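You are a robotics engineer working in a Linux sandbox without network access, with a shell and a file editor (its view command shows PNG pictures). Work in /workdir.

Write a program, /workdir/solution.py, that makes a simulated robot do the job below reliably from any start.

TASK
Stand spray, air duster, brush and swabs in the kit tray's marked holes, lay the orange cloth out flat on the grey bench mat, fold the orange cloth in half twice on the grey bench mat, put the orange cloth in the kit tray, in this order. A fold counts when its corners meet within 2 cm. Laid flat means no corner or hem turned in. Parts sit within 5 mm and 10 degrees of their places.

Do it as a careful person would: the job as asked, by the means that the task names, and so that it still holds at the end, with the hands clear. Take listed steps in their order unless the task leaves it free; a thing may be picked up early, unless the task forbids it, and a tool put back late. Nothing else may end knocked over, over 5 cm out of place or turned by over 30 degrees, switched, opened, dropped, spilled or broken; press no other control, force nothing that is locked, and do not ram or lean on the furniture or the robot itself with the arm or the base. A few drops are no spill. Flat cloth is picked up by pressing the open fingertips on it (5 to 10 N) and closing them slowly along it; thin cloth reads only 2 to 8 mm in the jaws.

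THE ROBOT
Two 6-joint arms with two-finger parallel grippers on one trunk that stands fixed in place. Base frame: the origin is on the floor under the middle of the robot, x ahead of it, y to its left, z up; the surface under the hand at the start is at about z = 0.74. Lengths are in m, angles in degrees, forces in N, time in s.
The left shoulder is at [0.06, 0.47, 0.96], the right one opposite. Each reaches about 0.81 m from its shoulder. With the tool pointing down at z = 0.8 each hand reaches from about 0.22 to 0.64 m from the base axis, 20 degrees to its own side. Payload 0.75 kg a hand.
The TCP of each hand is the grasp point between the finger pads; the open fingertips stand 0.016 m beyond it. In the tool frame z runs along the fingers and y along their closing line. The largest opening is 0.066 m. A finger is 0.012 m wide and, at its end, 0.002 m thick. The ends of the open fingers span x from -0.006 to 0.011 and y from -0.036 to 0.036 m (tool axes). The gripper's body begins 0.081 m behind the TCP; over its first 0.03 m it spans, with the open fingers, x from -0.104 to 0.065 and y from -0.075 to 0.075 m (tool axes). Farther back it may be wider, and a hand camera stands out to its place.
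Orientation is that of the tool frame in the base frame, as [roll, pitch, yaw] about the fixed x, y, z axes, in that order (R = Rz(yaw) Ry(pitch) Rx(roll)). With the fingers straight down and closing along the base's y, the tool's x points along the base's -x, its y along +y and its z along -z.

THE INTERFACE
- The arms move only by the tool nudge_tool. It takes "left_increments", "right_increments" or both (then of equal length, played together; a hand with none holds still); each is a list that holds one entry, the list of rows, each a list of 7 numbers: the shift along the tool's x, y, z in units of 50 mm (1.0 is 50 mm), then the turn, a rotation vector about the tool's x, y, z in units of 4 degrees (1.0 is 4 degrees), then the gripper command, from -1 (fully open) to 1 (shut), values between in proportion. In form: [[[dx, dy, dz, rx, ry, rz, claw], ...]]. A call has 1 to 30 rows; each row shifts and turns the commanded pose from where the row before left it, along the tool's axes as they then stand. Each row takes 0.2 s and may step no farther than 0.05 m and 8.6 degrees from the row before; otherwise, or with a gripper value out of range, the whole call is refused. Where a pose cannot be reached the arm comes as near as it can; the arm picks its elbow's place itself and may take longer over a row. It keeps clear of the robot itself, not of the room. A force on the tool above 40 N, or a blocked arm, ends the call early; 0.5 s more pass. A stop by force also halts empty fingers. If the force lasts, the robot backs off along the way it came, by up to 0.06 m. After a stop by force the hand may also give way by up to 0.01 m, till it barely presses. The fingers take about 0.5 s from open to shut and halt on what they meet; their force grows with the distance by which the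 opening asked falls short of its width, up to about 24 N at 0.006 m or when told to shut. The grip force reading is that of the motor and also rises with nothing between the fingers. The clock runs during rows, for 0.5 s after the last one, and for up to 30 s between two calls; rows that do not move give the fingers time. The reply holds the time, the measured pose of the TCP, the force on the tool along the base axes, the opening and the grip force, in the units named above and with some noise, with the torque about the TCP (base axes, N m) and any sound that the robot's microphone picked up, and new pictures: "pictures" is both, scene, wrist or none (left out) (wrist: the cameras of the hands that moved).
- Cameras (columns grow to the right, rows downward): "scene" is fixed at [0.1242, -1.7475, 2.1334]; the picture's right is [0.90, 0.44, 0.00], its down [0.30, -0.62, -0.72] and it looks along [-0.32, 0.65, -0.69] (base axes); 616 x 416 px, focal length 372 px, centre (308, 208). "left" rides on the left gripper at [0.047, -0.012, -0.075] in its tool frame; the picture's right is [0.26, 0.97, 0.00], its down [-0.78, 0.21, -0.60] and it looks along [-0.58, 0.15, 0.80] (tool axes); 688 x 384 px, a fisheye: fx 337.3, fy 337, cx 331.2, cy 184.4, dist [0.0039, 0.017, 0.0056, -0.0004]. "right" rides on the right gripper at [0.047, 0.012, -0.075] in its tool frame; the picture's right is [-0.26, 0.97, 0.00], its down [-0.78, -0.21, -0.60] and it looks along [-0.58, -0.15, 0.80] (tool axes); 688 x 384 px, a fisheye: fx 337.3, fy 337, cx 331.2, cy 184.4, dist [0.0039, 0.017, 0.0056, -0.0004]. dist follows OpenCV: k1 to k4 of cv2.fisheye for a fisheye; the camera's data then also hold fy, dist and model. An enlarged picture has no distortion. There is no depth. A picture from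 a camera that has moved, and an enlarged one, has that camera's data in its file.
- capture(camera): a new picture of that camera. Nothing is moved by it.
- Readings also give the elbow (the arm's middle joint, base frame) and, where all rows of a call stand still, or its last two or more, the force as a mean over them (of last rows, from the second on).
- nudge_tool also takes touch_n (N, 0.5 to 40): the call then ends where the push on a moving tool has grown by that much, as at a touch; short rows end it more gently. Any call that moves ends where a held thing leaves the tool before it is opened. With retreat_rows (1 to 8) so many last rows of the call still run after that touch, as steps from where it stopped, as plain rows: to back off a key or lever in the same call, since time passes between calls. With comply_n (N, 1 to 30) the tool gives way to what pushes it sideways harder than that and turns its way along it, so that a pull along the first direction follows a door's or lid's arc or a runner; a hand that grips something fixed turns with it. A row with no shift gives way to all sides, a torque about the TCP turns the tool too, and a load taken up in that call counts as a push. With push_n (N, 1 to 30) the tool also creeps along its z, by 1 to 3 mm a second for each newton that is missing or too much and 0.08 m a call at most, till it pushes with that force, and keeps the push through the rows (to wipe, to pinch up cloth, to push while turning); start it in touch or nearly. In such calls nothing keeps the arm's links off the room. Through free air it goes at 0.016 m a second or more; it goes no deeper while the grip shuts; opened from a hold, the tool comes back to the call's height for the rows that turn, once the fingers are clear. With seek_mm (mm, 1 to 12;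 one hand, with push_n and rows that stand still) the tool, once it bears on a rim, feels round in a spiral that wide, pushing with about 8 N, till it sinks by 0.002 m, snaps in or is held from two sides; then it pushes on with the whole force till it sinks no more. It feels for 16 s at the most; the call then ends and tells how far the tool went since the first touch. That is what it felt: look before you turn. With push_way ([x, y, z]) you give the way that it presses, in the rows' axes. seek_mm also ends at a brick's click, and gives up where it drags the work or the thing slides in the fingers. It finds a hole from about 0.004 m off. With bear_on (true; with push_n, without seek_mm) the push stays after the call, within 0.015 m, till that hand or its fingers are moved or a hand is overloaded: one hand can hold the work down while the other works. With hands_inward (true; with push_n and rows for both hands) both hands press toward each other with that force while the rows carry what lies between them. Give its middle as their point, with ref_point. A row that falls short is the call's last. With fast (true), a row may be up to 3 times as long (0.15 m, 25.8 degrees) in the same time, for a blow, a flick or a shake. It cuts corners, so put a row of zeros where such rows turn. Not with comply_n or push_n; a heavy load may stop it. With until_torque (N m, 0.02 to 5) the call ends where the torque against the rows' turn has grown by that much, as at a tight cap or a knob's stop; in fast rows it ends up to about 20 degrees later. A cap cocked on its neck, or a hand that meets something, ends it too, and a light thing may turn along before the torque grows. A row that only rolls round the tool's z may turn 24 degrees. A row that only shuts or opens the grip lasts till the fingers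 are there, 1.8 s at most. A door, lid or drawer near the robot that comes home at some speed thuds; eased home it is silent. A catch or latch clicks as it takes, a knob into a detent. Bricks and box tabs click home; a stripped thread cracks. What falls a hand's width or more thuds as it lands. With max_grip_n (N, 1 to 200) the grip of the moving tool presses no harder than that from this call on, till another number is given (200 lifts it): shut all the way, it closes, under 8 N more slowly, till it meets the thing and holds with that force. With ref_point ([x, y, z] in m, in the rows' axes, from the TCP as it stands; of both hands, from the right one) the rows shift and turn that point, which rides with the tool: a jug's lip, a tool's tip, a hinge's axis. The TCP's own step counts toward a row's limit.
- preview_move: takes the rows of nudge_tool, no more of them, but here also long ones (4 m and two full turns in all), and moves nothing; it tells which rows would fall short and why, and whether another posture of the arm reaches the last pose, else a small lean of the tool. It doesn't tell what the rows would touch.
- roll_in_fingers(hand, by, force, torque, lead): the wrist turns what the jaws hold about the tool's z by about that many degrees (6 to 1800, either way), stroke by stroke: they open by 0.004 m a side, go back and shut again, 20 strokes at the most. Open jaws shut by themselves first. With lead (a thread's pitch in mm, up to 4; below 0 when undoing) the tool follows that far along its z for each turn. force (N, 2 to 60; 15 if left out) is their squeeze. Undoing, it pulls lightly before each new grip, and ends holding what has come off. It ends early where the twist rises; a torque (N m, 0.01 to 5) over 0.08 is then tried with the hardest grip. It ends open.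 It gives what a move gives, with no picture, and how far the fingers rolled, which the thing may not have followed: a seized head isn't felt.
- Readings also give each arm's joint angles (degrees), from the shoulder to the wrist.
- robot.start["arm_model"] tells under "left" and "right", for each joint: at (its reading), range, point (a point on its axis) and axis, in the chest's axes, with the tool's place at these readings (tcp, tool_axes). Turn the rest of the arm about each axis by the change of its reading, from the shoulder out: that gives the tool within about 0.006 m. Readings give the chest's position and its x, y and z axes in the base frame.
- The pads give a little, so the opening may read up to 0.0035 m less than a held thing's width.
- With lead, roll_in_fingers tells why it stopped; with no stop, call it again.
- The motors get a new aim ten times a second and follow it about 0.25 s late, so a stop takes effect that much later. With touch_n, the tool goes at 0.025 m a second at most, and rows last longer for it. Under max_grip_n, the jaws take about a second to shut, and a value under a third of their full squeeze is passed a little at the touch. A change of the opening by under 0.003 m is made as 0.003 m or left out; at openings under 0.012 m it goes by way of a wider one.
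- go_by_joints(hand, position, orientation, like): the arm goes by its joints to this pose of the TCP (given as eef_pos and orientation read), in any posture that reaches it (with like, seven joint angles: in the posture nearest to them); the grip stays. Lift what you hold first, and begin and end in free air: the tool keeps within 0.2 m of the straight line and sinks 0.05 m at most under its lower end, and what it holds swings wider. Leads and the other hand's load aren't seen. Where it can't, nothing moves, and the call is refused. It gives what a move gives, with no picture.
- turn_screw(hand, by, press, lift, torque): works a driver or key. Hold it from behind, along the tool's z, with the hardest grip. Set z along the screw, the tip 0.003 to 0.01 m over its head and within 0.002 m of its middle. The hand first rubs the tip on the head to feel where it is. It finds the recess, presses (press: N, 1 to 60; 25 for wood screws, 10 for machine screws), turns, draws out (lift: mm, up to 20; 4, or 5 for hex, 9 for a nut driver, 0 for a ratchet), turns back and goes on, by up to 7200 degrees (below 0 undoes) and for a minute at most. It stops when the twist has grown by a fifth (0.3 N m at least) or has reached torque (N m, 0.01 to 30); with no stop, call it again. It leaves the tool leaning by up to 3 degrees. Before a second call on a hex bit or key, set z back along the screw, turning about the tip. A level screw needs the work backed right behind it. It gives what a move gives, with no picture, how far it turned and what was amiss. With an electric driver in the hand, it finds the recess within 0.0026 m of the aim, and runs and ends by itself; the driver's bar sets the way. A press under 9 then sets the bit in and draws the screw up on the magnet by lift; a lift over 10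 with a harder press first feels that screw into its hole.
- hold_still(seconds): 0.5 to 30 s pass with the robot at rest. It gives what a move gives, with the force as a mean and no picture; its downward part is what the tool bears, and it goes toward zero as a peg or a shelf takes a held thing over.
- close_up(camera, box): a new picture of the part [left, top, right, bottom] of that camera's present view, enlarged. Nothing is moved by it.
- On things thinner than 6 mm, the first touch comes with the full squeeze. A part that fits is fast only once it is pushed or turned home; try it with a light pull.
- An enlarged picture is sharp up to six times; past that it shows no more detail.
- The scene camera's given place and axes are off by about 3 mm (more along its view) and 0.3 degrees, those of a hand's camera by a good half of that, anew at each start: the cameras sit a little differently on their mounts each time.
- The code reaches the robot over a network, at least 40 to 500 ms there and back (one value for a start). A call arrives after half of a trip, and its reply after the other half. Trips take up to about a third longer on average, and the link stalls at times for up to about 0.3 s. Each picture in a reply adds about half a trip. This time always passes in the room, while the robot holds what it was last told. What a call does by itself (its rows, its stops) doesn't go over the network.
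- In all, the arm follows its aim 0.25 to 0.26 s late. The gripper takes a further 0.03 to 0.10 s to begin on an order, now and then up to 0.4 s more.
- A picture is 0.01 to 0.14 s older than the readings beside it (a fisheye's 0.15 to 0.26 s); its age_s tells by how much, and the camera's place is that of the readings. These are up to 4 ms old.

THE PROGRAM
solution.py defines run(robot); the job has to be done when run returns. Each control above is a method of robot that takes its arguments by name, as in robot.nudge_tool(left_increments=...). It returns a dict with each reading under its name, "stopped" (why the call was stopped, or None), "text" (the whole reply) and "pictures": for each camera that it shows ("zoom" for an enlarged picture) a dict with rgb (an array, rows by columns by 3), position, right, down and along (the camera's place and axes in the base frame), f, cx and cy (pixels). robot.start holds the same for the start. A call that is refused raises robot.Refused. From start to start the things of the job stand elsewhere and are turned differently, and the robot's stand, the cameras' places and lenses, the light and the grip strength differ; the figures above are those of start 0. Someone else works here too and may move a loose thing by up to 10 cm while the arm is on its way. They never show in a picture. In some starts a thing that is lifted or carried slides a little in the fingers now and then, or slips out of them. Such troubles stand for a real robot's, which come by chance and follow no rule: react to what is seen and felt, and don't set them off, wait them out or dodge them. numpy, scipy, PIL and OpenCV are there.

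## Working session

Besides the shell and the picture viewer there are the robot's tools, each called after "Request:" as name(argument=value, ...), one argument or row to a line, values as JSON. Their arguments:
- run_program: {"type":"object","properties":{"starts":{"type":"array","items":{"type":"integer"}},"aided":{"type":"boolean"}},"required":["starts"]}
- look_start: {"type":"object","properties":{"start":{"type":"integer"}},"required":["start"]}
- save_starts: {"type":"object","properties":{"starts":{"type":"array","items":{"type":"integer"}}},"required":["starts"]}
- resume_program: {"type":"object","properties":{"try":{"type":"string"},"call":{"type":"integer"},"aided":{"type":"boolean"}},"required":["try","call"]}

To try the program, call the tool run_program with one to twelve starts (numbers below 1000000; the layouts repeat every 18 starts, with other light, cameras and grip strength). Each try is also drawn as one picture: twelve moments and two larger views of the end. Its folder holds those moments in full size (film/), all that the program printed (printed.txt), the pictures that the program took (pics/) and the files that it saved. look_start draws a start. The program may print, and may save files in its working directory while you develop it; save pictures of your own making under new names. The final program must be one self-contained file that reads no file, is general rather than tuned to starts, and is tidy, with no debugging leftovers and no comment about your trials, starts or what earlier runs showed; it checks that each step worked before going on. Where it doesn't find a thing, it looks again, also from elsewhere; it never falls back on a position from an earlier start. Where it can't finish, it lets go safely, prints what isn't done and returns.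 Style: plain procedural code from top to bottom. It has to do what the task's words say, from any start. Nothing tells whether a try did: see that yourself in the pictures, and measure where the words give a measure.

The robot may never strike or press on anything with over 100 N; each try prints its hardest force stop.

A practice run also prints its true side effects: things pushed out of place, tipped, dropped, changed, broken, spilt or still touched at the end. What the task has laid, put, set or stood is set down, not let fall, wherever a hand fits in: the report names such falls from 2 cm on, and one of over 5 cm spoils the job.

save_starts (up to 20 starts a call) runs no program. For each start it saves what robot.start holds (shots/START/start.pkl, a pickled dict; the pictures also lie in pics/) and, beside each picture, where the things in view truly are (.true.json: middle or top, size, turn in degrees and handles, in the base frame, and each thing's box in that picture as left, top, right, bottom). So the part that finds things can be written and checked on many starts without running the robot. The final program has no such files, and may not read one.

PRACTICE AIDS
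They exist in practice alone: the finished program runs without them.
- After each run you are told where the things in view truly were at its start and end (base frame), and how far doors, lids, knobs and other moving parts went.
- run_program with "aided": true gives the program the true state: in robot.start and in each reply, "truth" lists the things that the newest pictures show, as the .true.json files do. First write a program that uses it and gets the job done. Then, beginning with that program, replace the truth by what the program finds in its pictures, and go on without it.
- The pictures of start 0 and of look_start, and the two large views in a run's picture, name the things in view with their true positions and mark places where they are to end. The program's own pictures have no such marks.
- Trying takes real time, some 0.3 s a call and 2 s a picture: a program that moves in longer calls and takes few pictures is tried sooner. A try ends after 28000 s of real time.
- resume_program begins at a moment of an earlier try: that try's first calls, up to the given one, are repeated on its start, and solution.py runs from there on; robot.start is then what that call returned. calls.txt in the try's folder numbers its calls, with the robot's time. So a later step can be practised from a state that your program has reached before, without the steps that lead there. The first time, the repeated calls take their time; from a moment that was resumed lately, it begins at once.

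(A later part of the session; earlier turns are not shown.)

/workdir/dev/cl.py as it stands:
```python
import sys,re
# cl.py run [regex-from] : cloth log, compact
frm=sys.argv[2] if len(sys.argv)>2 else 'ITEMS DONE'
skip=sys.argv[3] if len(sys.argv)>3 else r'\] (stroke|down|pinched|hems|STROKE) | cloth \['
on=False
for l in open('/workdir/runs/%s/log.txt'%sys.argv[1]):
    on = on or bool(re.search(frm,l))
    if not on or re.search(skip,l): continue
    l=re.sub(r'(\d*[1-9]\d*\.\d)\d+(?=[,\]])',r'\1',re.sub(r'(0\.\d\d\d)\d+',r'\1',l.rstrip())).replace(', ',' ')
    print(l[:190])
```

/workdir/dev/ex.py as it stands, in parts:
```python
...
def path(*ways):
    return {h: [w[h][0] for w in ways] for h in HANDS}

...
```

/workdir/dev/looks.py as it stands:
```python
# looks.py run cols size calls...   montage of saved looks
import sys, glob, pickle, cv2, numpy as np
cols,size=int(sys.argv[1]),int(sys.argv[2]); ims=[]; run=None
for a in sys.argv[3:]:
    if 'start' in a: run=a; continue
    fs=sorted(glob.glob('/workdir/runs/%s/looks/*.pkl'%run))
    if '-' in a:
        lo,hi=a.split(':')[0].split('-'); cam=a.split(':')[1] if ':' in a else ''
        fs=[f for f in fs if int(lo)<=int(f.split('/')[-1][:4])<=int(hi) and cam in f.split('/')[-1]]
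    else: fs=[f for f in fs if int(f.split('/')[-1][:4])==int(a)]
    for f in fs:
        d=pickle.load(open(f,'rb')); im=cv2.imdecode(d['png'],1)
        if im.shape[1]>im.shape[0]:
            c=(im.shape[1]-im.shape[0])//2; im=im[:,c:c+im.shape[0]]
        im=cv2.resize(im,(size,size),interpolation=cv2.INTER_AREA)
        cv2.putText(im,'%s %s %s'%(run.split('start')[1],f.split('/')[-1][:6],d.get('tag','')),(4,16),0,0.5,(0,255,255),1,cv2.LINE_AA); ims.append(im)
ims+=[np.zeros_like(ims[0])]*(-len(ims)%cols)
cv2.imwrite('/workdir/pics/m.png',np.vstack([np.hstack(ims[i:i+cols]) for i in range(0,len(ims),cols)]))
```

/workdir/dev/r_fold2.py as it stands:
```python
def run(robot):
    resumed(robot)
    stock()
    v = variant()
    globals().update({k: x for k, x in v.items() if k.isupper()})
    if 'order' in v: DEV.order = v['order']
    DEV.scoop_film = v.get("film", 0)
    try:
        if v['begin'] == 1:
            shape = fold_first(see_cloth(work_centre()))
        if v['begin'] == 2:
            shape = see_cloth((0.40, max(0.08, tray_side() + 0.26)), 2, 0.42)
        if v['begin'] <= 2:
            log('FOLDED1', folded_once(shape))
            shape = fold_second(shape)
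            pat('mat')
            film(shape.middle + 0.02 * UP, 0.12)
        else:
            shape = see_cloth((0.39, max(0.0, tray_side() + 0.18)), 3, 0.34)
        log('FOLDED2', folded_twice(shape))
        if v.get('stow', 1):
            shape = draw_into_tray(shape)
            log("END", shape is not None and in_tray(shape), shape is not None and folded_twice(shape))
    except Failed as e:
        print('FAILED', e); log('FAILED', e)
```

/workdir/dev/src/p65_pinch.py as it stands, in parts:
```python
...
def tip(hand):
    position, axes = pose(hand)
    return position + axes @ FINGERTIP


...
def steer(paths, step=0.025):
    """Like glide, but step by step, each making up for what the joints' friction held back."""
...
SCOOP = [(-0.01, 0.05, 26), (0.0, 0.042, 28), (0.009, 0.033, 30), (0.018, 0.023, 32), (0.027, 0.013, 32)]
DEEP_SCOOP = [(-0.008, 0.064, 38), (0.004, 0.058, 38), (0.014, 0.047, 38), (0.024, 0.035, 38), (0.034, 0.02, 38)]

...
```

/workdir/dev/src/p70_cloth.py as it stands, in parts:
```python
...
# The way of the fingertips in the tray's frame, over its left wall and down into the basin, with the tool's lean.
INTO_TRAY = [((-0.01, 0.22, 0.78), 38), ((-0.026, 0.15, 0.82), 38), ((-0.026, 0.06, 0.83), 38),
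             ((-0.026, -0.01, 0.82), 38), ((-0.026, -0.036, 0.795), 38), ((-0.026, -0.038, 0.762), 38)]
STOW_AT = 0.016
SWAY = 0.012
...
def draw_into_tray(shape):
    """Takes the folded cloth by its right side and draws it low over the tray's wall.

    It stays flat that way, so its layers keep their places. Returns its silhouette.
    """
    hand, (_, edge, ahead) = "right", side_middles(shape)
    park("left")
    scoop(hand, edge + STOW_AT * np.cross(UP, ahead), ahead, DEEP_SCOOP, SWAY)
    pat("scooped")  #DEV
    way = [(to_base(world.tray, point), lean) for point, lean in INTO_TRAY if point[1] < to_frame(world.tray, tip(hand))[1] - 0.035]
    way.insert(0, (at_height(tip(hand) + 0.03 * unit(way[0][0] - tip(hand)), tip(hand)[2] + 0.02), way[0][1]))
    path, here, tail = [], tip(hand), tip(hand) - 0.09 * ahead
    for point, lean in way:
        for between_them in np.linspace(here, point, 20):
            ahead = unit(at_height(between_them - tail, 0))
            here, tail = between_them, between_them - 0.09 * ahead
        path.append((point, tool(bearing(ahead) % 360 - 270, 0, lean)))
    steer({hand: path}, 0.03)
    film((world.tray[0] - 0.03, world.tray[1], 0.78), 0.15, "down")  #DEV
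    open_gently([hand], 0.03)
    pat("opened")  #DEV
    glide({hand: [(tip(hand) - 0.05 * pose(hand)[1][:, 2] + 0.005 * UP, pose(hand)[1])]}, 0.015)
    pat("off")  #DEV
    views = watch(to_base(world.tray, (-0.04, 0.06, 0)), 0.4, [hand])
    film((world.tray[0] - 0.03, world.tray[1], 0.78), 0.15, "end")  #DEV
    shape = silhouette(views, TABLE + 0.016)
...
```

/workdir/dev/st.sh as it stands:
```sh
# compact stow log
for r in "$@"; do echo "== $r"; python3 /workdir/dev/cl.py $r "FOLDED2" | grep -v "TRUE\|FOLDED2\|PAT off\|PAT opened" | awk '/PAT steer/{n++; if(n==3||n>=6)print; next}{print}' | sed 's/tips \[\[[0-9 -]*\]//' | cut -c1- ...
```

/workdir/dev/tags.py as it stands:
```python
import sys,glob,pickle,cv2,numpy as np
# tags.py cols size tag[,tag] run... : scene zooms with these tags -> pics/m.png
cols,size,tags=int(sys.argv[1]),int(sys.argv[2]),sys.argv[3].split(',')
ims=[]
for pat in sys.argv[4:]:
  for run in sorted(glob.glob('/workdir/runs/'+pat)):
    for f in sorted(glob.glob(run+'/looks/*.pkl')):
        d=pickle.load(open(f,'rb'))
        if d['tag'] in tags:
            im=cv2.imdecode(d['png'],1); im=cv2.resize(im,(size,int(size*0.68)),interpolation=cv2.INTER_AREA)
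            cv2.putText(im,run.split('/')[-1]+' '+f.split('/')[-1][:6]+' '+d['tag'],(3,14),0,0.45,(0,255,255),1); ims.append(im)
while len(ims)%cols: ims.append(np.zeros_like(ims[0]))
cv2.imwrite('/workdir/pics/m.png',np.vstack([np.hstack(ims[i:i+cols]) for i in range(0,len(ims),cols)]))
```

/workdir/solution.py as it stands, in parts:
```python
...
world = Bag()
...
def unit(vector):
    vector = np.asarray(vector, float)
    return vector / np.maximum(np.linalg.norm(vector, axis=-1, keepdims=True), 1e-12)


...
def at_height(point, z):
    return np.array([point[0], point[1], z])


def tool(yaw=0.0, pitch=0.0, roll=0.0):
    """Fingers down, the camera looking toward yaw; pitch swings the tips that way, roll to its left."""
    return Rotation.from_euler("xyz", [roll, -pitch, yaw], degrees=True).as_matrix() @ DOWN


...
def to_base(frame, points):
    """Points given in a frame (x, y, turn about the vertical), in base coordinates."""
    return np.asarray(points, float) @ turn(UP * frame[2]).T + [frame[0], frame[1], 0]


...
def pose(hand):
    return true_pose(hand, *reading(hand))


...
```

```bash
cd /workdir; sh dev/st.sh 102_start1 103_start1 104_start1; python3 dev/tags.py 3 480 end 102_start1 103_start1 104_start1
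```

```text
== 102_start1
[10 547] scoop 7.7 lower tip [3.4 -0.6 -1.0]
[12 550] scoop 6.9 lower tip [2.8 10.4 -1.3]
[14 554] scoop 7.6 lower tip [3.0 19.6 -1.3]
[16 558] scoop 2.3 lower tip [2.7 29.3 -0.3]
[19 559] scooped 0.008 [4.7 38.3 9.1]
[19 559] PAT scooped K [463 -84 758] x [2 -2 1 -2] y [5 -6 -3 4] z [3 12 27 28] SPREAD 10 0.25 0.774  [413 -61 749]]
[29 570] PAT steer K [380 -255 831] x [-2 -1 5 -2] y [6 -5 -3 1] z [65 87 102 109] SPREAD 11 0.21 0.856  [333 -226 833]]
[36 578] PAT steer K [374 -355 760] x [-1 -1 2 0] y [12 -5 -8 1] z [7 12 26 34] SPREAD 20 0.25 0.785  [330 -327 762]]
[42 584] SEEN cover 0.28 mid [318 -273] sides [155 169 157 156] diag [227 224] bends [77 75 67 60] dent 2 bulge 6 turn -6
[42 584] PAT end K [378 -356 756] x [-1 -1 2 1] y [13 -3 -9 -2] z [7 7 22 26] SPREAD 22 0.26 0.777  [271 -333 1033]]
[42 584] END True True
== 103_start1
[10 546] scoop 8.2 lower tip [3.2 -1.1 -1.1]
[11 550] scoop 5.7 lower tip [3.3 10.0 -1.0]
[12 553] scoop 8.6 lower tip [3.0 19.8 -1.3]
[13 556] scoop 9.6 lower tip [3.2 28.6 -1.2]
[14 558] scooped 0.008 [4.9 37.5 8.6]
[14 558] PAT scooped K [463 -84 762] x [3 0 0 -3] y [4 -5 -3 5] z [3 18 33 34] SPREAD 11 0.25 0.774  [404 -61 749]]
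[24 569] PAT steer K [380 -251 817] x [-15 2 6 7] y [31 -16 -16 2] z [7 84 104 113] SPREAD 52 0.24 0.856  [332 -227 832]]
[31 576] PAT steer K [378 -323 764] x [-13 4 7 3] y [100 -37 -40 -24] z [7 11 33 46] SPREAD 141 0.28 0.796  [329 -327 762]]
[37 582] SEEN cover 0.31 mid [333 -259] sides [130 222 136 173] diag [249 224] bends [73 66 67 45] dent 2 bulge 21 turn -1 PART
[37 582] PAT end K [380 -328 754] x [-15 3 6 7] y [105 -31 -41 -32] z [7 7 18 22] SPREAD 148 0.29 0.796  [271 -333 1032]]
[37 582] END False False
== 104_start1
[10 547] scoop 6.4 lower tip [2.1 0.5 -1.1]
[11 551] scoop 7.7 lower tip [2.1 9.7 -1.1]
[12 554] scoop 7.1 lower tip [2.5 19.8 -1.2]
[13 558] scoop 8.9 lower tip [1.6 30.0 -1.1]
[14 560] scooped 0.009 [1.3 40.6 7.2]
[14 560] PAT scooped K [461 -82 764] x [2 -1 1 -3] y [2 -7 -2 7] z [3 20 35 39] SPREAD 14 0.25 0.779  [409 -58 747]]
[24 570] PAT steer K [382 -256 845] x [-1 -2 3 -1] y [-2 -8 -1 10] z [80 99 118 123] SPREAD 18 0.21 0.863  [334 -227 833]]
[30 577] PAT steer K [381 -348 772] x [-2 0 3 -2] y [5 -7 -5 7] z [7 27 44 52] SPREAD 15 0.25 0.792  [330 -327 763]]
[36 583] SEEN cover 0.28 mid [321 -274] sides [155 171 157 156] diag [227 224] bends [68 73 69 61] dent 1 bulge 8 turn -7
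[36 583] PAT end K [381 -356 756] x [0 1 1 -1] y [13 -2 -10 -1] z [7 7 23 26] SPREAD 22 0.26 0.777  [272 -334 1033]]
[36 583] END True True
```

View /workdir/pics/m.png

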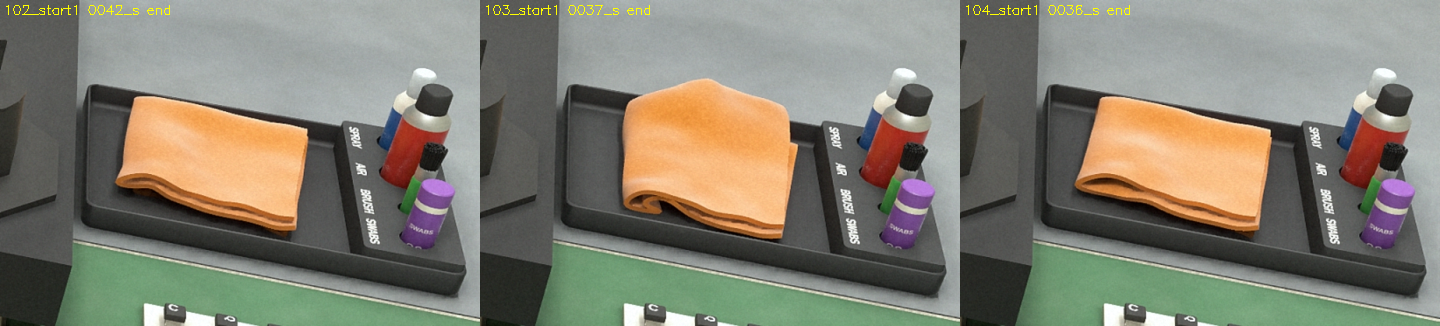

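```bash
cd /workdir
python3 - <<'E'
p='dev/src/p65_pinch.py'; s=open(p).read()
s=s.replace('[(-0.008, 0.064, 38), (0.004, 0.058, 38), (0.014, 0.047, 38), (0.024, 0.035, 38), (0.034, 0.02, 38)]','[(-0.008, 0.064, 38), (0.006, 0.059, 38), (0.018, 0.049, 38), (0.03, 0.036, 38), (0.04, 0.02, 38)]')
open(p,'w').write(s)
p='dev/src/p70_cloth.py'; s=open(p).read()
a=s.index('INTO_TRAY = ['); b=s.index('STOW_AT =')
s=s[:a]+'''INTO_TRAY = [((-0.0, 0.15, 0.82), -12, 38), ((-0.025, 0.06, 0.83), 0, 38),
             ((-0.018, -0.01, 0.82), 10, 38), ((-0.008, -0.04, 0.795), 12, 38), ((-0.008, -0.042, 0.762), 12, 38)]
'''+s[b:]
s=s.replace('STOW_AT = 0.016','STOW_AT = 0.035')
a=s.index('    way = [(to_base(world.tray, point), lean)'); b=s.index('    steer({hand: path}, 0.03)')
s=s[:a]+'''    path = [(to_base(world.tray, point), tool(yaw + np.degrees(world.tray[2]), 0, lean)) for point, yaw, lean in INTO_TRAY]
    path.insert(0, (at_height(tip(hand) + 0.03 * unit(path[0][0] - tip(hand)), tip(hand)[2] + 0.02), pose(hand)[1]))
'''+s[b:]
open(p,'w').write(s)
E
python3 dev/build.py solution.py dev/r_fold2.py
cat > dev/queue.txt <<'E'
dict(begin=3,order=[1,2,3,0])
dict(begin=3,order=[1,2,3,0],STOW_AT=0.05,INTO_TRAY=[((0.01,0.15,0.82),-10,38),((-0.02,0.06,0.83),5,38),((-0.008,-0.01,0.82),15,38),((0.005,-0.04,0.795),18,38),((0.005,-0.042,0.762),18,38)])
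dict(begin=3,order=[1,2,3,0],STOW_AT=0.022,INTO_TRAY=[((-0.01,0.15,0.82),-15,38),((-0.03,0.06,0.83),0,38),((-0.025,-0.01,0.82),6,38),((-0.02,-0.044,0.795),8,35),((-0.02,-0.042,0.762),8,32)])
E
```

```text
(no output)
```

Request:
resume_program(
  try="093_start1",
  call=391,
  aided=true,
)

```text
start 1: the program ran to its end; ended at 588 s after 38 calls; force stops 0; side effects: none; picture: runs/105_start1/film.png
truly, at the start (base frame, m): screen spray bottle middle [0.314, 0.157, 0.795], turned 107.0 degrees; air duster can middle [0.245, 0.18, 0.802], turned -127.0 degrees; keyboard brush middle [0.448, 0.263, 0.788], turned -86.0 degrees; swab tube middle [0.531, 0.11, 0.783], turned 111.0 degrees; orange cloth middle [0.376, -0.032, 0.763], its own corners [[0.288, 0.024, 0.752], [0.365, -0.059, 0.742], [0.334, -0.094, 0.794], [0.448, 0.08, 0.743]], 27% lying open; grey bench mat top [0.484, -0.048, 0.74], turned -90.0 degrees; kit tray top [0.315, -0.29, 0.744], turned -90.0 degrees; kit tray middle [0.355, -0.29, 0.757], turned -90.0 degrees
truly, at the end (base frame, m): screen spray bottle middle [0.473, -0.213, 0.799], turned 85.0 degrees; air duster can middle [0.472, -0.268, 0.806], turned -171.0 degrees; keyboard brush middle [0.472, -0.322, 0.792], turned 93.0 degrees; swab tube middle [0.472, -0.37, 0.787], turned -18.0 degrees; orange cloth middle [0.32, -0.28, 0.759], its own corners [[0.382, -0.365, 0.767], [0.386, -0.35, 0.747], [0.382, -0.364, 0.751], [0.381, -0.372, 0.762]], 25% lying open; grey bench mat top [0.484, -0.048, 0.74], turned -90.0 degrees; kit tray top [0.315, -0.29, 0.744], turned -90.0 degrees; kit tray middle [0.355, -0.29, 0.757], turned -90.0 degrees; key cap middle [0.275, -0.527, 0.757], turned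 0.0 degrees; key cap middle [0.315, -0.527, 0.757], turned -90.0 degrees; key cap middle [0.355, -0.527, 0.757], turned -90.0 degrees; key cap middle [0.275, -0.565, 0.757], turned -90.0 degrees; key cap middle [0.395, -0.527, 0.757], turned -90.0 degrees; key cap middle [0.315, -0.565, 0.757], turned -90.0 degrees; key cap middle [0.355, -0.565, 0.757], turned 0.0 degrees; key cap middle [0.435, -0.527, 0.757], turned -90.0 degrees
```

Request:
resume_program(
  try="093_start1",
  call=391,
  aided=true,
)

```text
start 1: the program ran to its end; ended at 583 s after 38 calls; force stops 0; side effects: none; picture: runs/106_start1/film.png
truly, at the start (base frame, m): screen spray bottle middle [0.314, 0.157, 0.795], turned 107.0 degrees; air duster can middle [0.245, 0.18, 0.802], turned -127.0 degrees; keyboard brush middle [0.448, 0.263, 0.788], turned -86.0 degrees; swab tube middle [0.531, 0.11, 0.783], turned 111.0 degrees; orange cloth middle [0.376, -0.032, 0.763], its own corners [[0.288, 0.024, 0.752], [0.365, -0.059, 0.742], [0.334, -0.094, 0.794], [0.448, 0.08, 0.743]], 27% lying open; grey bench mat top [0.484, -0.048, 0.74], turned -90.0 degrees; kit tray top [0.315, -0.29, 0.744], turned -90.0 degrees; kit tray middle [0.355, -0.29, 0.757], turned -90.0 degrees
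truly, at the end (base frame, m): screen spray bottle middle [0.472, -0.212, 0.799], turned 78.0 degrees; air duster can middle [0.474, -0.268, 0.806], turned -171.0 degrees; keyboard brush middle [0.473, -0.322, 0.792], turned 93.0 degrees; swab tube middle [0.472, -0.369, 0.787], turned -19.0 degrees; orange cloth middle [0.32, -0.282, 0.76], its own corners [[0.379, -0.369, 0.767], [0.384, -0.355, 0.747], [0.383, -0.361, 0.752], [0.385, -0.37, 0.763]], 24% lying open; grey bench mat top [0.484, -0.048, 0.74], turned -90.0 degrees; kit tray top [0.316, -0.288, 0.744], turned -91.0 degrees; kit tray middle [0.356, -0.289, 0.757], turned -91.0 degrees; key cap middle [0.275, -0.527, 0.757], turned 0.0 degrees; key cap middle [0.315, -0.527, 0.757], turned -90.0 degrees; key cap middle [0.355, -0.527, 0.757], turned -90.0 degrees; key cap middle [0.395, -0.527, 0.757], turned -90.0 degrees; key cap middle [0.275, -0.565, 0.757], turned -90.0 degrees; key cap middle [0.315, -0.565, 0.757], turned -90.0 degrees; key cap middle [0.355, -0.565, 0.757], turned 0.0 degrees; key cap middle [0.435, -0.527, 0.757], turned -90.0 degrees
```

Request:
resume_program(
  try="093_start1",
  call=391,
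  aided=true,
)

```text
start 1: the program ran to its end; ended at 582 s after 38 calls; force stops 0; side effects: none; picture: runs/107_start1/film.png
truly, at the start (base frame, m): screen spray bottle middle [0.314, 0.157, 0.795], turned 107.0 degrees; air duster can middle [0.245, 0.18, 0.802], turned -127.0 degrees; keyboard brush middle [0.448, 0.263, 0.788], turned -86.0 degrees; swab tube middle [0.531, 0.11, 0.783], turned 111.0 degrees; orange cloth middle [0.376, -0.032, 0.763], its own corners [[0.288, 0.024, 0.752], [0.365, -0.059, 0.742], [0.334, -0.094, 0.794], [0.448, 0.08, 0.743]], 27% lying open; grey bench mat top [0.484, -0.048, 0.74], turned -90.0 degrees; kit tray top [0.315, -0.29, 0.744], turned -90.0 degrees; kit tray middle [0.355, -0.29, 0.757], turned -90.0 degrees
truly, at the end (base frame, m): screen spray bottle middle [0.473, -0.213, 0.799], turned 85.0 degrees; air duster can middle [0.472, -0.268, 0.806], turned -171.0 degrees; keyboard brush middle [0.472, -0.322, 0.792], turned 93.0 degrees; swab tube middle [0.472, -0.37, 0.787], turned -18.0 degrees; orange cloth middle [0.315, -0.3, 0.76], its own corners [[0.379, -0.376, 0.768], [0.38, -0.374, 0.747], [0.377, -0.387, 0.75], [0.377, -0.39, 0.762]], 25% lying open; grey bench mat top [0.484, -0.048, 0.74], turned -90.0 degrees; kit tray top [0.315, -0.29, 0.744], turned -90.0 degrees; kit tray middle [0.355, -0.29, 0.757], turned -90.0 degrees; key cap middle [0.275, -0.527, 0.757], turned 0.0 degrees; key cap middle [0.315, -0.527, 0.757], turned -90.0 degrees; key cap middle [0.355, -0.527, 0.757], turned -90.0 degrees; key cap middle [0.395, -0.527, 0.757], turned -90.0 degrees; key cap middle [0.275, -0.565, 0.757], turned -90.0 degrees; key cap middle [0.315,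 -0.565, 0.757], turned -90.0 degrees; key cap middle [0.355, -0.565, 0.757], turned 0.0 degrees; key cap middle [0.435, -0.527, 0.757], turned -90.0 degrees
```

```bash
cd /workdir; sed -i 's/n==3||n>=6/n==3||n>=5/' dev/st.sh; sh dev/st.sh 105_start1 106_start1 107_start1; python3 dev/tags.py 2 560 down,end 105_start1 106_start1 107_start1
```

```text
== 105_start1
[10 547] scoop 8.7 lower tip [3.0 0.5 -1.1]
[11 550] scoop 7.9 lower tip [3.8 12.4 -1.1]
[12 553] scoop 9.6 lower tip [3.1 25.0 -1.3]
[13 556] scoop 8.6 lower tip [3.0 34.6 -1.3]
[14 557] scooped 0.012 [2.9 42.8 5.2]
[14 557] PAT scooped K [461 -76 760] x [2 -1 0 0] y [3 -6 -1 4] z [3 12 32 35] SPREAD 10 0.25 0.775  [430 -56 745]]
[24 568] PAT steer K [363 -246 846] x [1 1 -1 -1] y [-2 -6 1 7] z [83 100 120 123] SPREAD 13 0.2 0.863  [331 -228 830]]
[29 573] PAT steer K [384 -336 809] x [2 2 -1 -4] y [0 -6 1 6] z [44 63 83 87] SPREAD 13 0.23 0.827  [350 -327 794]]
[31 576] PAT steer K [384 -341 778] x [0 4 -1 -4] y [-5 -4 2 6] z [10 33 53 57] SPREAD 12 0.23 0.797  [351 -331 763]]
[37 587] SEEN cover 0.26 mid [324 -276] sides [110 170 158 162] diag [199 224] bends [30 72 75 64] dent 0 bulge 20 turn -4
[37 587] PAT end K [385 -360 757] x [3 -1 -2 -1] y [13 -1 -9 -2] z [7 11 22 27] SPREAD 22 0.25 0.782  [270 -333 1032]]
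[37 587] END True False
== 106_start1
[10 546] scoop 8.4 lower tip [0.5 2.2 -1.1]
[11 550] scoop 8.4 lower tip [3.8 12.3 -1.2]
[12 553] scoop 6.7 lower tip [5.3 24.3 -1.2]
[13 556] scoop 1.3 lower tip [3.5 35.9 -0.8]
[14 558] scooped 0.008 [2.6 46.3 7.5]
[14 558] PAT scooped K [463 -67 764] x [1 -2 1 -1] y [3 1 -3 0] z [8 23 32 35] SPREAD 6 0.25 0.776  [445 -53 748]]
[24 569] PAT steer K [357 -240 847] x [1 -2 2 -1] y [3 1 -4 -1] z [92 105 114 118] SPREAD 7 0.19 0.858  [337 -228 831]]
[29 574] PAT steer K [386 -335 810] x [0 -2 3 -1] y [2 1 -2 -1] z [54 68 78 81] SPREAD 5 0.22 0.821  [363 -328 794]]
[31 576] PAT steer K [387 -339 780] x [0 -1 2 -2] y [2 1 -2 -1] z [24 37 48 51] SPREAD 4 0.23 0.791  [365 -331 764]]
[37 583] SEEN cover 0.25 mid [324 -278] sides [140 160 159 129] diag [190 222] bends [20 80 72 66] dent 6 bulge 24 turn -6
[37 583] PAT end K [385 -361 757] x [1 0 2 -4] y [9 3 -6 -5] z [7 12 23 27] SPREAD 15 0.24 0.783  [272 -333 1032]]
[37 583] END True False
== 107_start1
[10 546] scoop 5.6 lower tip [3.0 0.7 -1.0]
[11 550] scoop 7.3 lower tip [4.2 13.3 -0.9]
[12 553] scoop 9.1 lower tip [3.2 25.6 -1.3]
[13 556] scoop 7.2 lower tip [1.8 37.7 -0.1]
[14 557] scooped 0.010 [0.627 48.7 7.0]
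[14 557] PAT scooped K [452 -75 768] x [-1 -4 3 3] y [-2 -10 -5 17] z [3 22 38 47] SPREAD 27 0.24 0.787  [415 -50 747]]
[24 568] PAT steer K [363 -252 850] x [-6 -6 6 7] y [-5 -11 2 15] z [86 103 125 125] SPREAD 29 0.19 0.865  [327 -228 830]]
[29 573] PAT steer K [377 -348 815] x [-5 -2 5 3] y [-8 -12 3 17] z [49 70 90 91] SPREAD 29 0.22 0.831  [337 -332 795]]
[31 575] PAT steer K [378 -348 788] x [-8 -4 8 5] y [-11 -15 5 21] z [26 41 61 63] SPREAD 36 0.23 0.803  [342 -331 764]]
[37 582] SEEN cover 0.26 mid [320 -297] sides [134 169 155 151] diag [209 222] bends [64 64 66 66] dent 0 bulge 8 turn -1
[37 582] PAT end K [381 -379 757] x [2 -1 -1 1] y [8 -5 -8 6] z [7 10 22 28] SPREAD 16 0.25 0.785  [271 -333 1033]]
[37 582] END True False
```

View /workdir/pics/m.png

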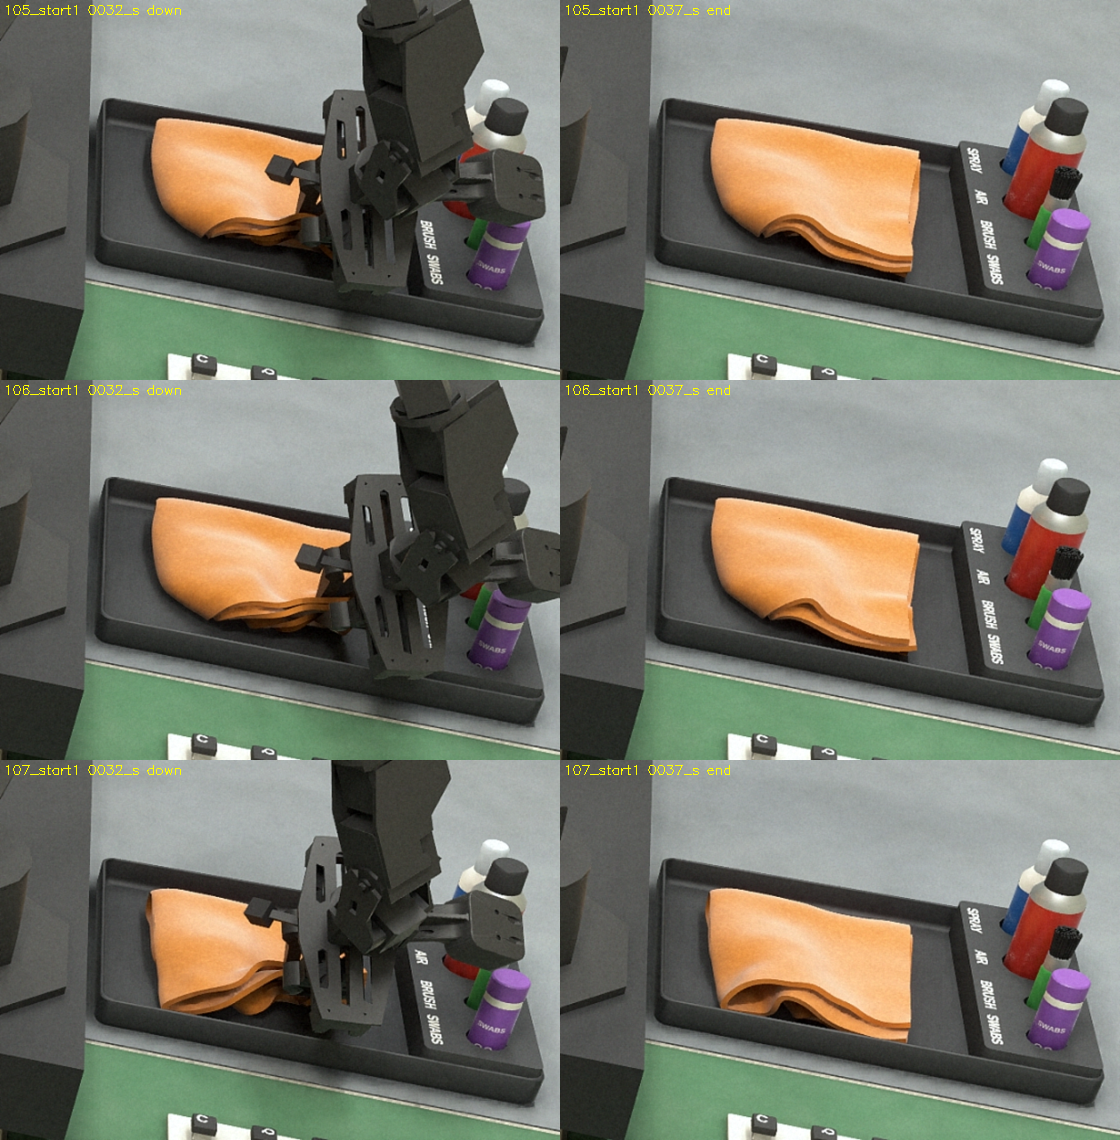

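```bash
cd /workdir
python3 - <<'E'
p='dev/src/p65_pinch.py'; s=open(p).read()
s=s.replace('[(-0.008, 0.064, 38), (0.006, 0.059, 38), (0.018, 0.049, 38), (0.03, 0.036, 38), (0.04, 0.02, 38)]','[(-0.008, 0.064, 38), (0.006, 0.061, 38), (0.018, 0.055, 38), (0.029, 0.046, 38), (0.039, 0.034, 38), (0.047, 0.02, 38)]')
open(p,'w').write(s)
p='dev/src/p70_cloth.py'; s=open(p).read()
a=s.index('INTO_TRAY = ['); b=s.index('STOW_AT =')
s=s[:a]+'''INTO_TRAY = [((-0.02, 0.15, 0.82), -15, 38), ((-0.035, 0.06, 0.83), -3, 38),
             ((-0.035, -0.01, 0.82), 2, 38), ((-0.032, -0.036, 0.795), 3, 38), ((-0.032, -0.034, 0.762), 3, 38)]
'''+s[b:]
s=s.replace('STOW_AT = 0.035','STOW_AT = 0.01')
open(p,'w').write(s)
E
python3 dev/build.py solution.py dev/r_fold2.py
cat > dev/queue.txt <<'E'
dict(begin=3,order=[1,2,3,0],film=1)
dict(begin=3,order=[1,2,3,0],STOW_AT=0.003)
dict(begin=3,order=[1,2,3,0],STOW_AT=0.016)
E
```

```text
(no output)
```

Request:
resume_program(
  try="093_start1",
  call=391,
  aided=true,
)

```text
start 1: the program ran to its end; ended at 589 s after 45 calls; force stops 0; side effects: none; picture: runs/108_start1/film.png
truly, at the start (base frame, m): screen spray bottle middle [0.314, 0.157, 0.795], turned 107.0 degrees; air duster can middle [0.245, 0.18, 0.802], turned -127.0 degrees; keyboard brush middle [0.448, 0.263, 0.788], turned -86.0 degrees; swab tube middle [0.531, 0.11, 0.783], turned 111.0 degrees; orange cloth middle [0.376, -0.032, 0.763], its own corners [[0.288, 0.024, 0.752], [0.365, -0.059, 0.742], [0.334, -0.094, 0.794], [0.448, 0.08, 0.743]], 27% lying open; grey bench mat top [0.484, -0.048, 0.74], turned -90.0 degrees; kit tray top [0.315, -0.29, 0.744], turned -90.0 degrees; kit tray middle [0.355, -0.29, 0.757], turned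 -90.0 degrees
truly, at the end (base frame, m): screen spray bottle middle [0.473, -0.213, 0.799], turned 85.0 degrees; air duster can middle [0.472, -0.268, 0.806], turned -171.0 degrees; keyboard brush middle [0.472, -0.322, 0.792], turned 93.0 degrees; swab tube middle [0.472, -0.37, 0.787], turned -18.0 degrees; orange cloth middle [0.311, -0.302, 0.758], its own corners [[0.378, -0.37, 0.765], [0.379, -0.374, 0.747], [0.378, -0.387, 0.748], [0.379, -0.386, 0.762]], 25% lying open; grey bench mat top [0.484, -0.048, 0.74], turned -90.0 degrees; kit tray top [0.315, -0.29, 0.744], turned -90.0 degrees; kit tray middle [0.355, -0.29, 0.757], turned -90.0 degrees; key cap middle [0.275, -0.527, 0.757], turned 0.0 degrees; key cap middle [0.315, -0.527, 0.757], turned -90.0 degrees; key cap middle [0.355, -0.527, 0.757], turned -90.0 degrees; key cap middle [0.395, -0.527, 0.757], turned -90.0 degrees; key cap middle [0.275, -0.565, 0.757], turned -90.0 degrees; key cap middle [0.315, -0.565, 0.757], turned -90.0 degrees; key cap middle [0.355, -0.565, 0.757], turned 0.0 degrees; key cap middle [0.435, -0.527, 0.757], turned -90.0 degrees
```

Request:
resume_program(
  try="093_start1",
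  call=391,
  aided=true,
)

```text
start 1: the program ran to its end; ended at 587 s after 39 calls; force stops 0; side effects: none; picture: runs/109_start1/film.png
truly, at the start (base frame, m): screen spray bottle middle [0.314, 0.157, 0.795], turned 107.0 degrees; air duster can middle [0.245, 0.18, 0.802], turned -127.0 degrees; keyboard brush middle [0.448, 0.263, 0.788], turned -86.0 degrees; swab tube middle [0.531, 0.11, 0.783], turned 111.0 degrees; orange cloth middle [0.376, -0.032, 0.763], its own corners [[0.288, 0.024, 0.752], [0.365, -0.059, 0.742], [0.334, -0.094, 0.794], [0.448, 0.08, 0.743]], 27% lying open; grey bench mat top [0.484, -0.048, 0.74], turned -90.0 degrees; kit tray top [0.315, -0.29, 0.744], turned -90.0 degrees; kit tray middle [0.355, -0.29, 0.757], turned -90.0 degrees
truly, at the end (base frame, m): screen spray bottle middle [0.473, -0.213, 0.799], turned 85.0 degrees; air duster can middle [0.472, -0.268, 0.806], turned -171.0 degrees; keyboard brush middle [0.472, -0.322, 0.792], turned 93.0 degrees; swab tube middle [0.472, -0.37, 0.787], turned -18.0 degrees; orange cloth middle [0.323, -0.295, 0.759], its own corners [[0.386, -0.37, 0.766], [0.374, -0.375, 0.747], [0.375, -0.387, 0.75], [0.381, -0.385, 0.764]], 26% lying open; grey bench mat top [0.484, -0.048, 0.74], turned -90.0 degrees; kit tray top [0.315, -0.29, 0.744], turned -90.0 degrees; kit tray middle [0.355, -0.29, 0.757], turned -90.0 degrees; key cap middle [0.275, -0.527, 0.757], turned 0.0 degrees; key cap middle [0.315, -0.527, 0.757], turned -90.0 degrees; key cap middle [0.355, -0.527, 0.757], turned -90.0 degrees; key cap middle [0.395, -0.527, 0.757], turned -90.0 degrees; key cap middle [0.275, -0.565, 0.757], turned -90.0 degrees; key cap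 middle [0.315, -0.565, 0.757], turned -90.0 degrees; key cap middle [0.355, -0.565, 0.757], turned 0.0 degrees; key cap middle [0.435, -0.527, 0.757], turned -90.0 degrees
```

Request:
resume_program(
  try="093_start1",
  call=391,
  aided=true,
)

```text
start 1: the program ran to its end; ended at 590 s after 39 calls; force stops 0; side effects: none; picture: runs/110_start1/film.png
truly, at the start (base frame, m): screen spray bottle middle [0.314, 0.157, 0.795], turned 107.0 degrees; air duster can middle [0.245, 0.18, 0.802], turned -127.0 degrees; keyboard brush middle [0.448, 0.263, 0.788], turned -86.0 degrees; swab tube middle [0.531, 0.11, 0.783], turned 111.0 degrees; orange cloth middle [0.376, -0.032, 0.763], its own corners [[0.288, 0.024, 0.752], [0.365, -0.059, 0.742], [0.334, -0.094, 0.794], [0.448, 0.08, 0.743]], 27% lying open; grey bench mat top [0.484, -0.048, 0.74], turned -90.0 degrees; kit tray top [0.315, -0.29, 0.744], turned -90.0 degrees; kit tray middle [0.355, -0.29, 0.757], turned -90.0 degrees
truly, at the end (base frame, m): screen spray bottle middle [0.473, -0.213, 0.799], turned 85.0 degrees; air duster can middle [0.472, -0.268, 0.806], turned -171.0 degrees; keyboard brush middle [0.472, -0.322, 0.792], turned 93.0 degrees; swab tube middle [0.472, -0.37, 0.787], turned -18.0 degrees; orange cloth middle [0.308, -0.3, 0.758], its own corners [[0.374, -0.373, 0.766], [0.371, -0.377, 0.747], [0.369, -0.39, 0.749], [0.371, -0.391, 0.761]], 26% lying open; grey bench mat top [0.484, -0.048, 0.74], turned -90.0 degrees; kit tray top [0.315, -0.29, 0.744], turned -90.0 degrees; kit tray middle [0.355, -0.29, 0.757], turned -90.0 degrees; key cap middle [0.275, -0.527, 0.757], turned 0.0 degrees; key cap middle [0.315, -0.527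, 0.757], turned -90.0 degrees; key cap middle [0.355, -0.527, 0.757], turned -90.0 degrees; key cap middle [0.395, -0.527, 0.757], turned -90.0 degrees; key cap middle [0.275, -0.565, 0.757], turned -90.0 degrees; key cap middle [0.315, -0.565, 0.757], turned -90.0 degrees; key cap middle [0.355, -0.565, 0.757], turned 0.0 degrees; key cap middle [0.435, -0.527, 0.757], turned -90.0 degrees
```

```bash
cd /workdir; sh dev/st.sh 108_start1 109_start1 110_start1; python3 dev/tags.py 2 500 down,end 108_start1 109_start1 110_start1; cp pics/m.png pics/m1.png; python3 dev/looks.py 2 340 108_start1 10-22:right; python3 -c "
from PIL import Image
ims=[Image.open('pics/'+n+'.png') for n in ('m1','m')]
w=sum(i.width for i in ims); h=max(i.height for i in ims); o=Image.new('RGB',(w,h)); x=0
for i in ims: o.paste(i,(x,0)); x+=i.width
o.save('pics/m.png')"
```

```text
== 108_start1
[10 547] scoop 8.6 lower tip [5.5 0.3 -1.0]
[12 550] scoop 8.5 lower tip [3.5 12.5 -1.1]
[14 553] scoop 9.0 lower tip [4.5 24.0 -1.1]
[16 557] scoop 4.6 lower tip [1.8 36.8 -1.2]
[18 561] scoop 7.6 lower tip [1.8 43.7 -1.2]
[21 563] scooped 0.012 [1.6 54.4 6.4]
[21 563] PAT scooped K [452 -83 755] x [1 -4 -3 5] y [5 -3 -9 6] z [3 3 12 41] SPREAD 17 0.24 0.789  [404 -44 746]]
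[31 574] PAT steer K [364 -269 832] x [-7 -4 0 10] y [1 -1 -9 8] z [74 80 93 123] SPREAD 19 0.2 0.871  [322 -228 832]]
[36 579] PAT steer K [371 -360 796] x [-6 -4 1 9] y [2 -2 -10 9] z [37 44 58 87] SPREAD 21 0.22 0.836  [326 -324 796]]
[38 581] PAT steer K [370 -363 766] x [-6 -6 2 11] y [2 -2 -10 9] z [7 12 28 55] SPREAD 21 0.23 0.805  [328 -324 764]]
[44 588] SEEN cover 0.27 mid [315 -298] sides [149 167 156 151] diag [218 222] bends [72 74 66 67] dent 0 bulge 6 turn 0
[44 588] PAT end K [381 -376 756] x [0 0 1 -1] y [5 -8 -7 9] z [7 8 22 25] SPREAD 17 0.25 0.786  [272 -332 1033]]
[44 588] END True True
== 109_start1
[10 547] scoop 5.6 lower tip [3.5 2.2 -1.1]
[11 550] scoop 6.7 lower tip [2.6 13.4 -0.9]
[12 553] scoop 8.5 lower tip [3.8 24.5 -1.2]
[13 556] scoop 9.5 lower tip [3.4 34.8 -1.2]
[14 560] scoop 3.7 lower tip [0.2 46.0 -0.9]
[15 561] scooped 0.010 [-0.456 55.7 6.6]
[15 561] PAT scooped K [447 -83 758] x [0 -6 2 3] y [4 -5 -5 6] z [3 10 31 30] SPREAD 14 0.23 0.786  [394 -43 747]]
[25 572] PAT steer K [367 -273 840] x [-10 -7 7 9] y [0 -7 -1 7] z [72 95 119 114] SPREAD 21 0.2 0.867  [322 -229 831]]
[30 577] PAT steer K [374 -361 805] x [-10 -5 8 8] y [-1 -7 0 8] z [35 60 85 81] SPREAD 20 0.23 0.832  [324 -324 795]]
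[32 579] PAT steer K [373 -364 776] x [-12 -9 10 11] y [-3 -9 2 10] z [7 30 55 50] SPREAD 26 0.23 0.802  [327 -324 764]]
[38 586] SEEN cover 0.27 mid [327 -291] sides [145 167 156 152] diag [217 222] bends [72 61 67 60] dent 0 bulge 8 turn -7
[38 586] PAT end K [382 -376 757] x [-5 -4 2 7] y [4 -8 -6 9] z [7 10 24 26] SPREAD 20 0.26 0.787  [272 -332 1032]]
[38 586] END True True
== 110_start1
[10 547] scoop 4.3 lower tip [-0.5 4.7 -0.9]
[11 550] scoop 10.2 lower tip [3.2 13.2 -1.1]
[12 553] scoop 8.2 lower tip [3.5 24.3 -1.2]
[13 556] scoop 6.8 lower tip [1.5 36.6 -1.1]
[14 559] scoop 4.0 lower tip [1.2 45.0 -1.3]
[15 561] scooped 0.012 [0.610 54.6 6.7]
[15 561] PAT scooped K [454 -80 762] x [0 -3 0 3] y [0 -4 -9 12] z [3 7 33 47] SPREAD 21 0.24 0.79  [409 -44 747]]
[25 571] PAT steer K [360 -263 845] x [-8 -5 5 7] y [-5 -9 -10 24] z [73 88 120 140] SPREAD 34 0.19 0.88  [322 -228 831]]
[30 576] PAT steer K [362 -353 808] x [-9 -5 8 5] y [-6 -9 -10 26] z [36 49 83 102] SPREAD 36 0.21 0.842  [322 -324 794]]
[32 579] PAT steer K [365 -356 778] x [-12 -6 9 10] y [-6 -8 -9 23] z [7 18 55 71] SPREAD 36 0.23 0.811  [328 -324 763]]
[38 590] SEEN cover 0.27 mid [312 -296] sides [149 169 154 153] diag [216 226] bends [73 71 72 66] dent 0 bulge 5 turn -4
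[38 590] PAT end K [374 -380 756] x [0 -2 0 3] y [6 -7 -8 10] z [7 9 21 26] SPREAD 18 0.26 0.783  [272 -332 1032]]
[38 590] END True True
```

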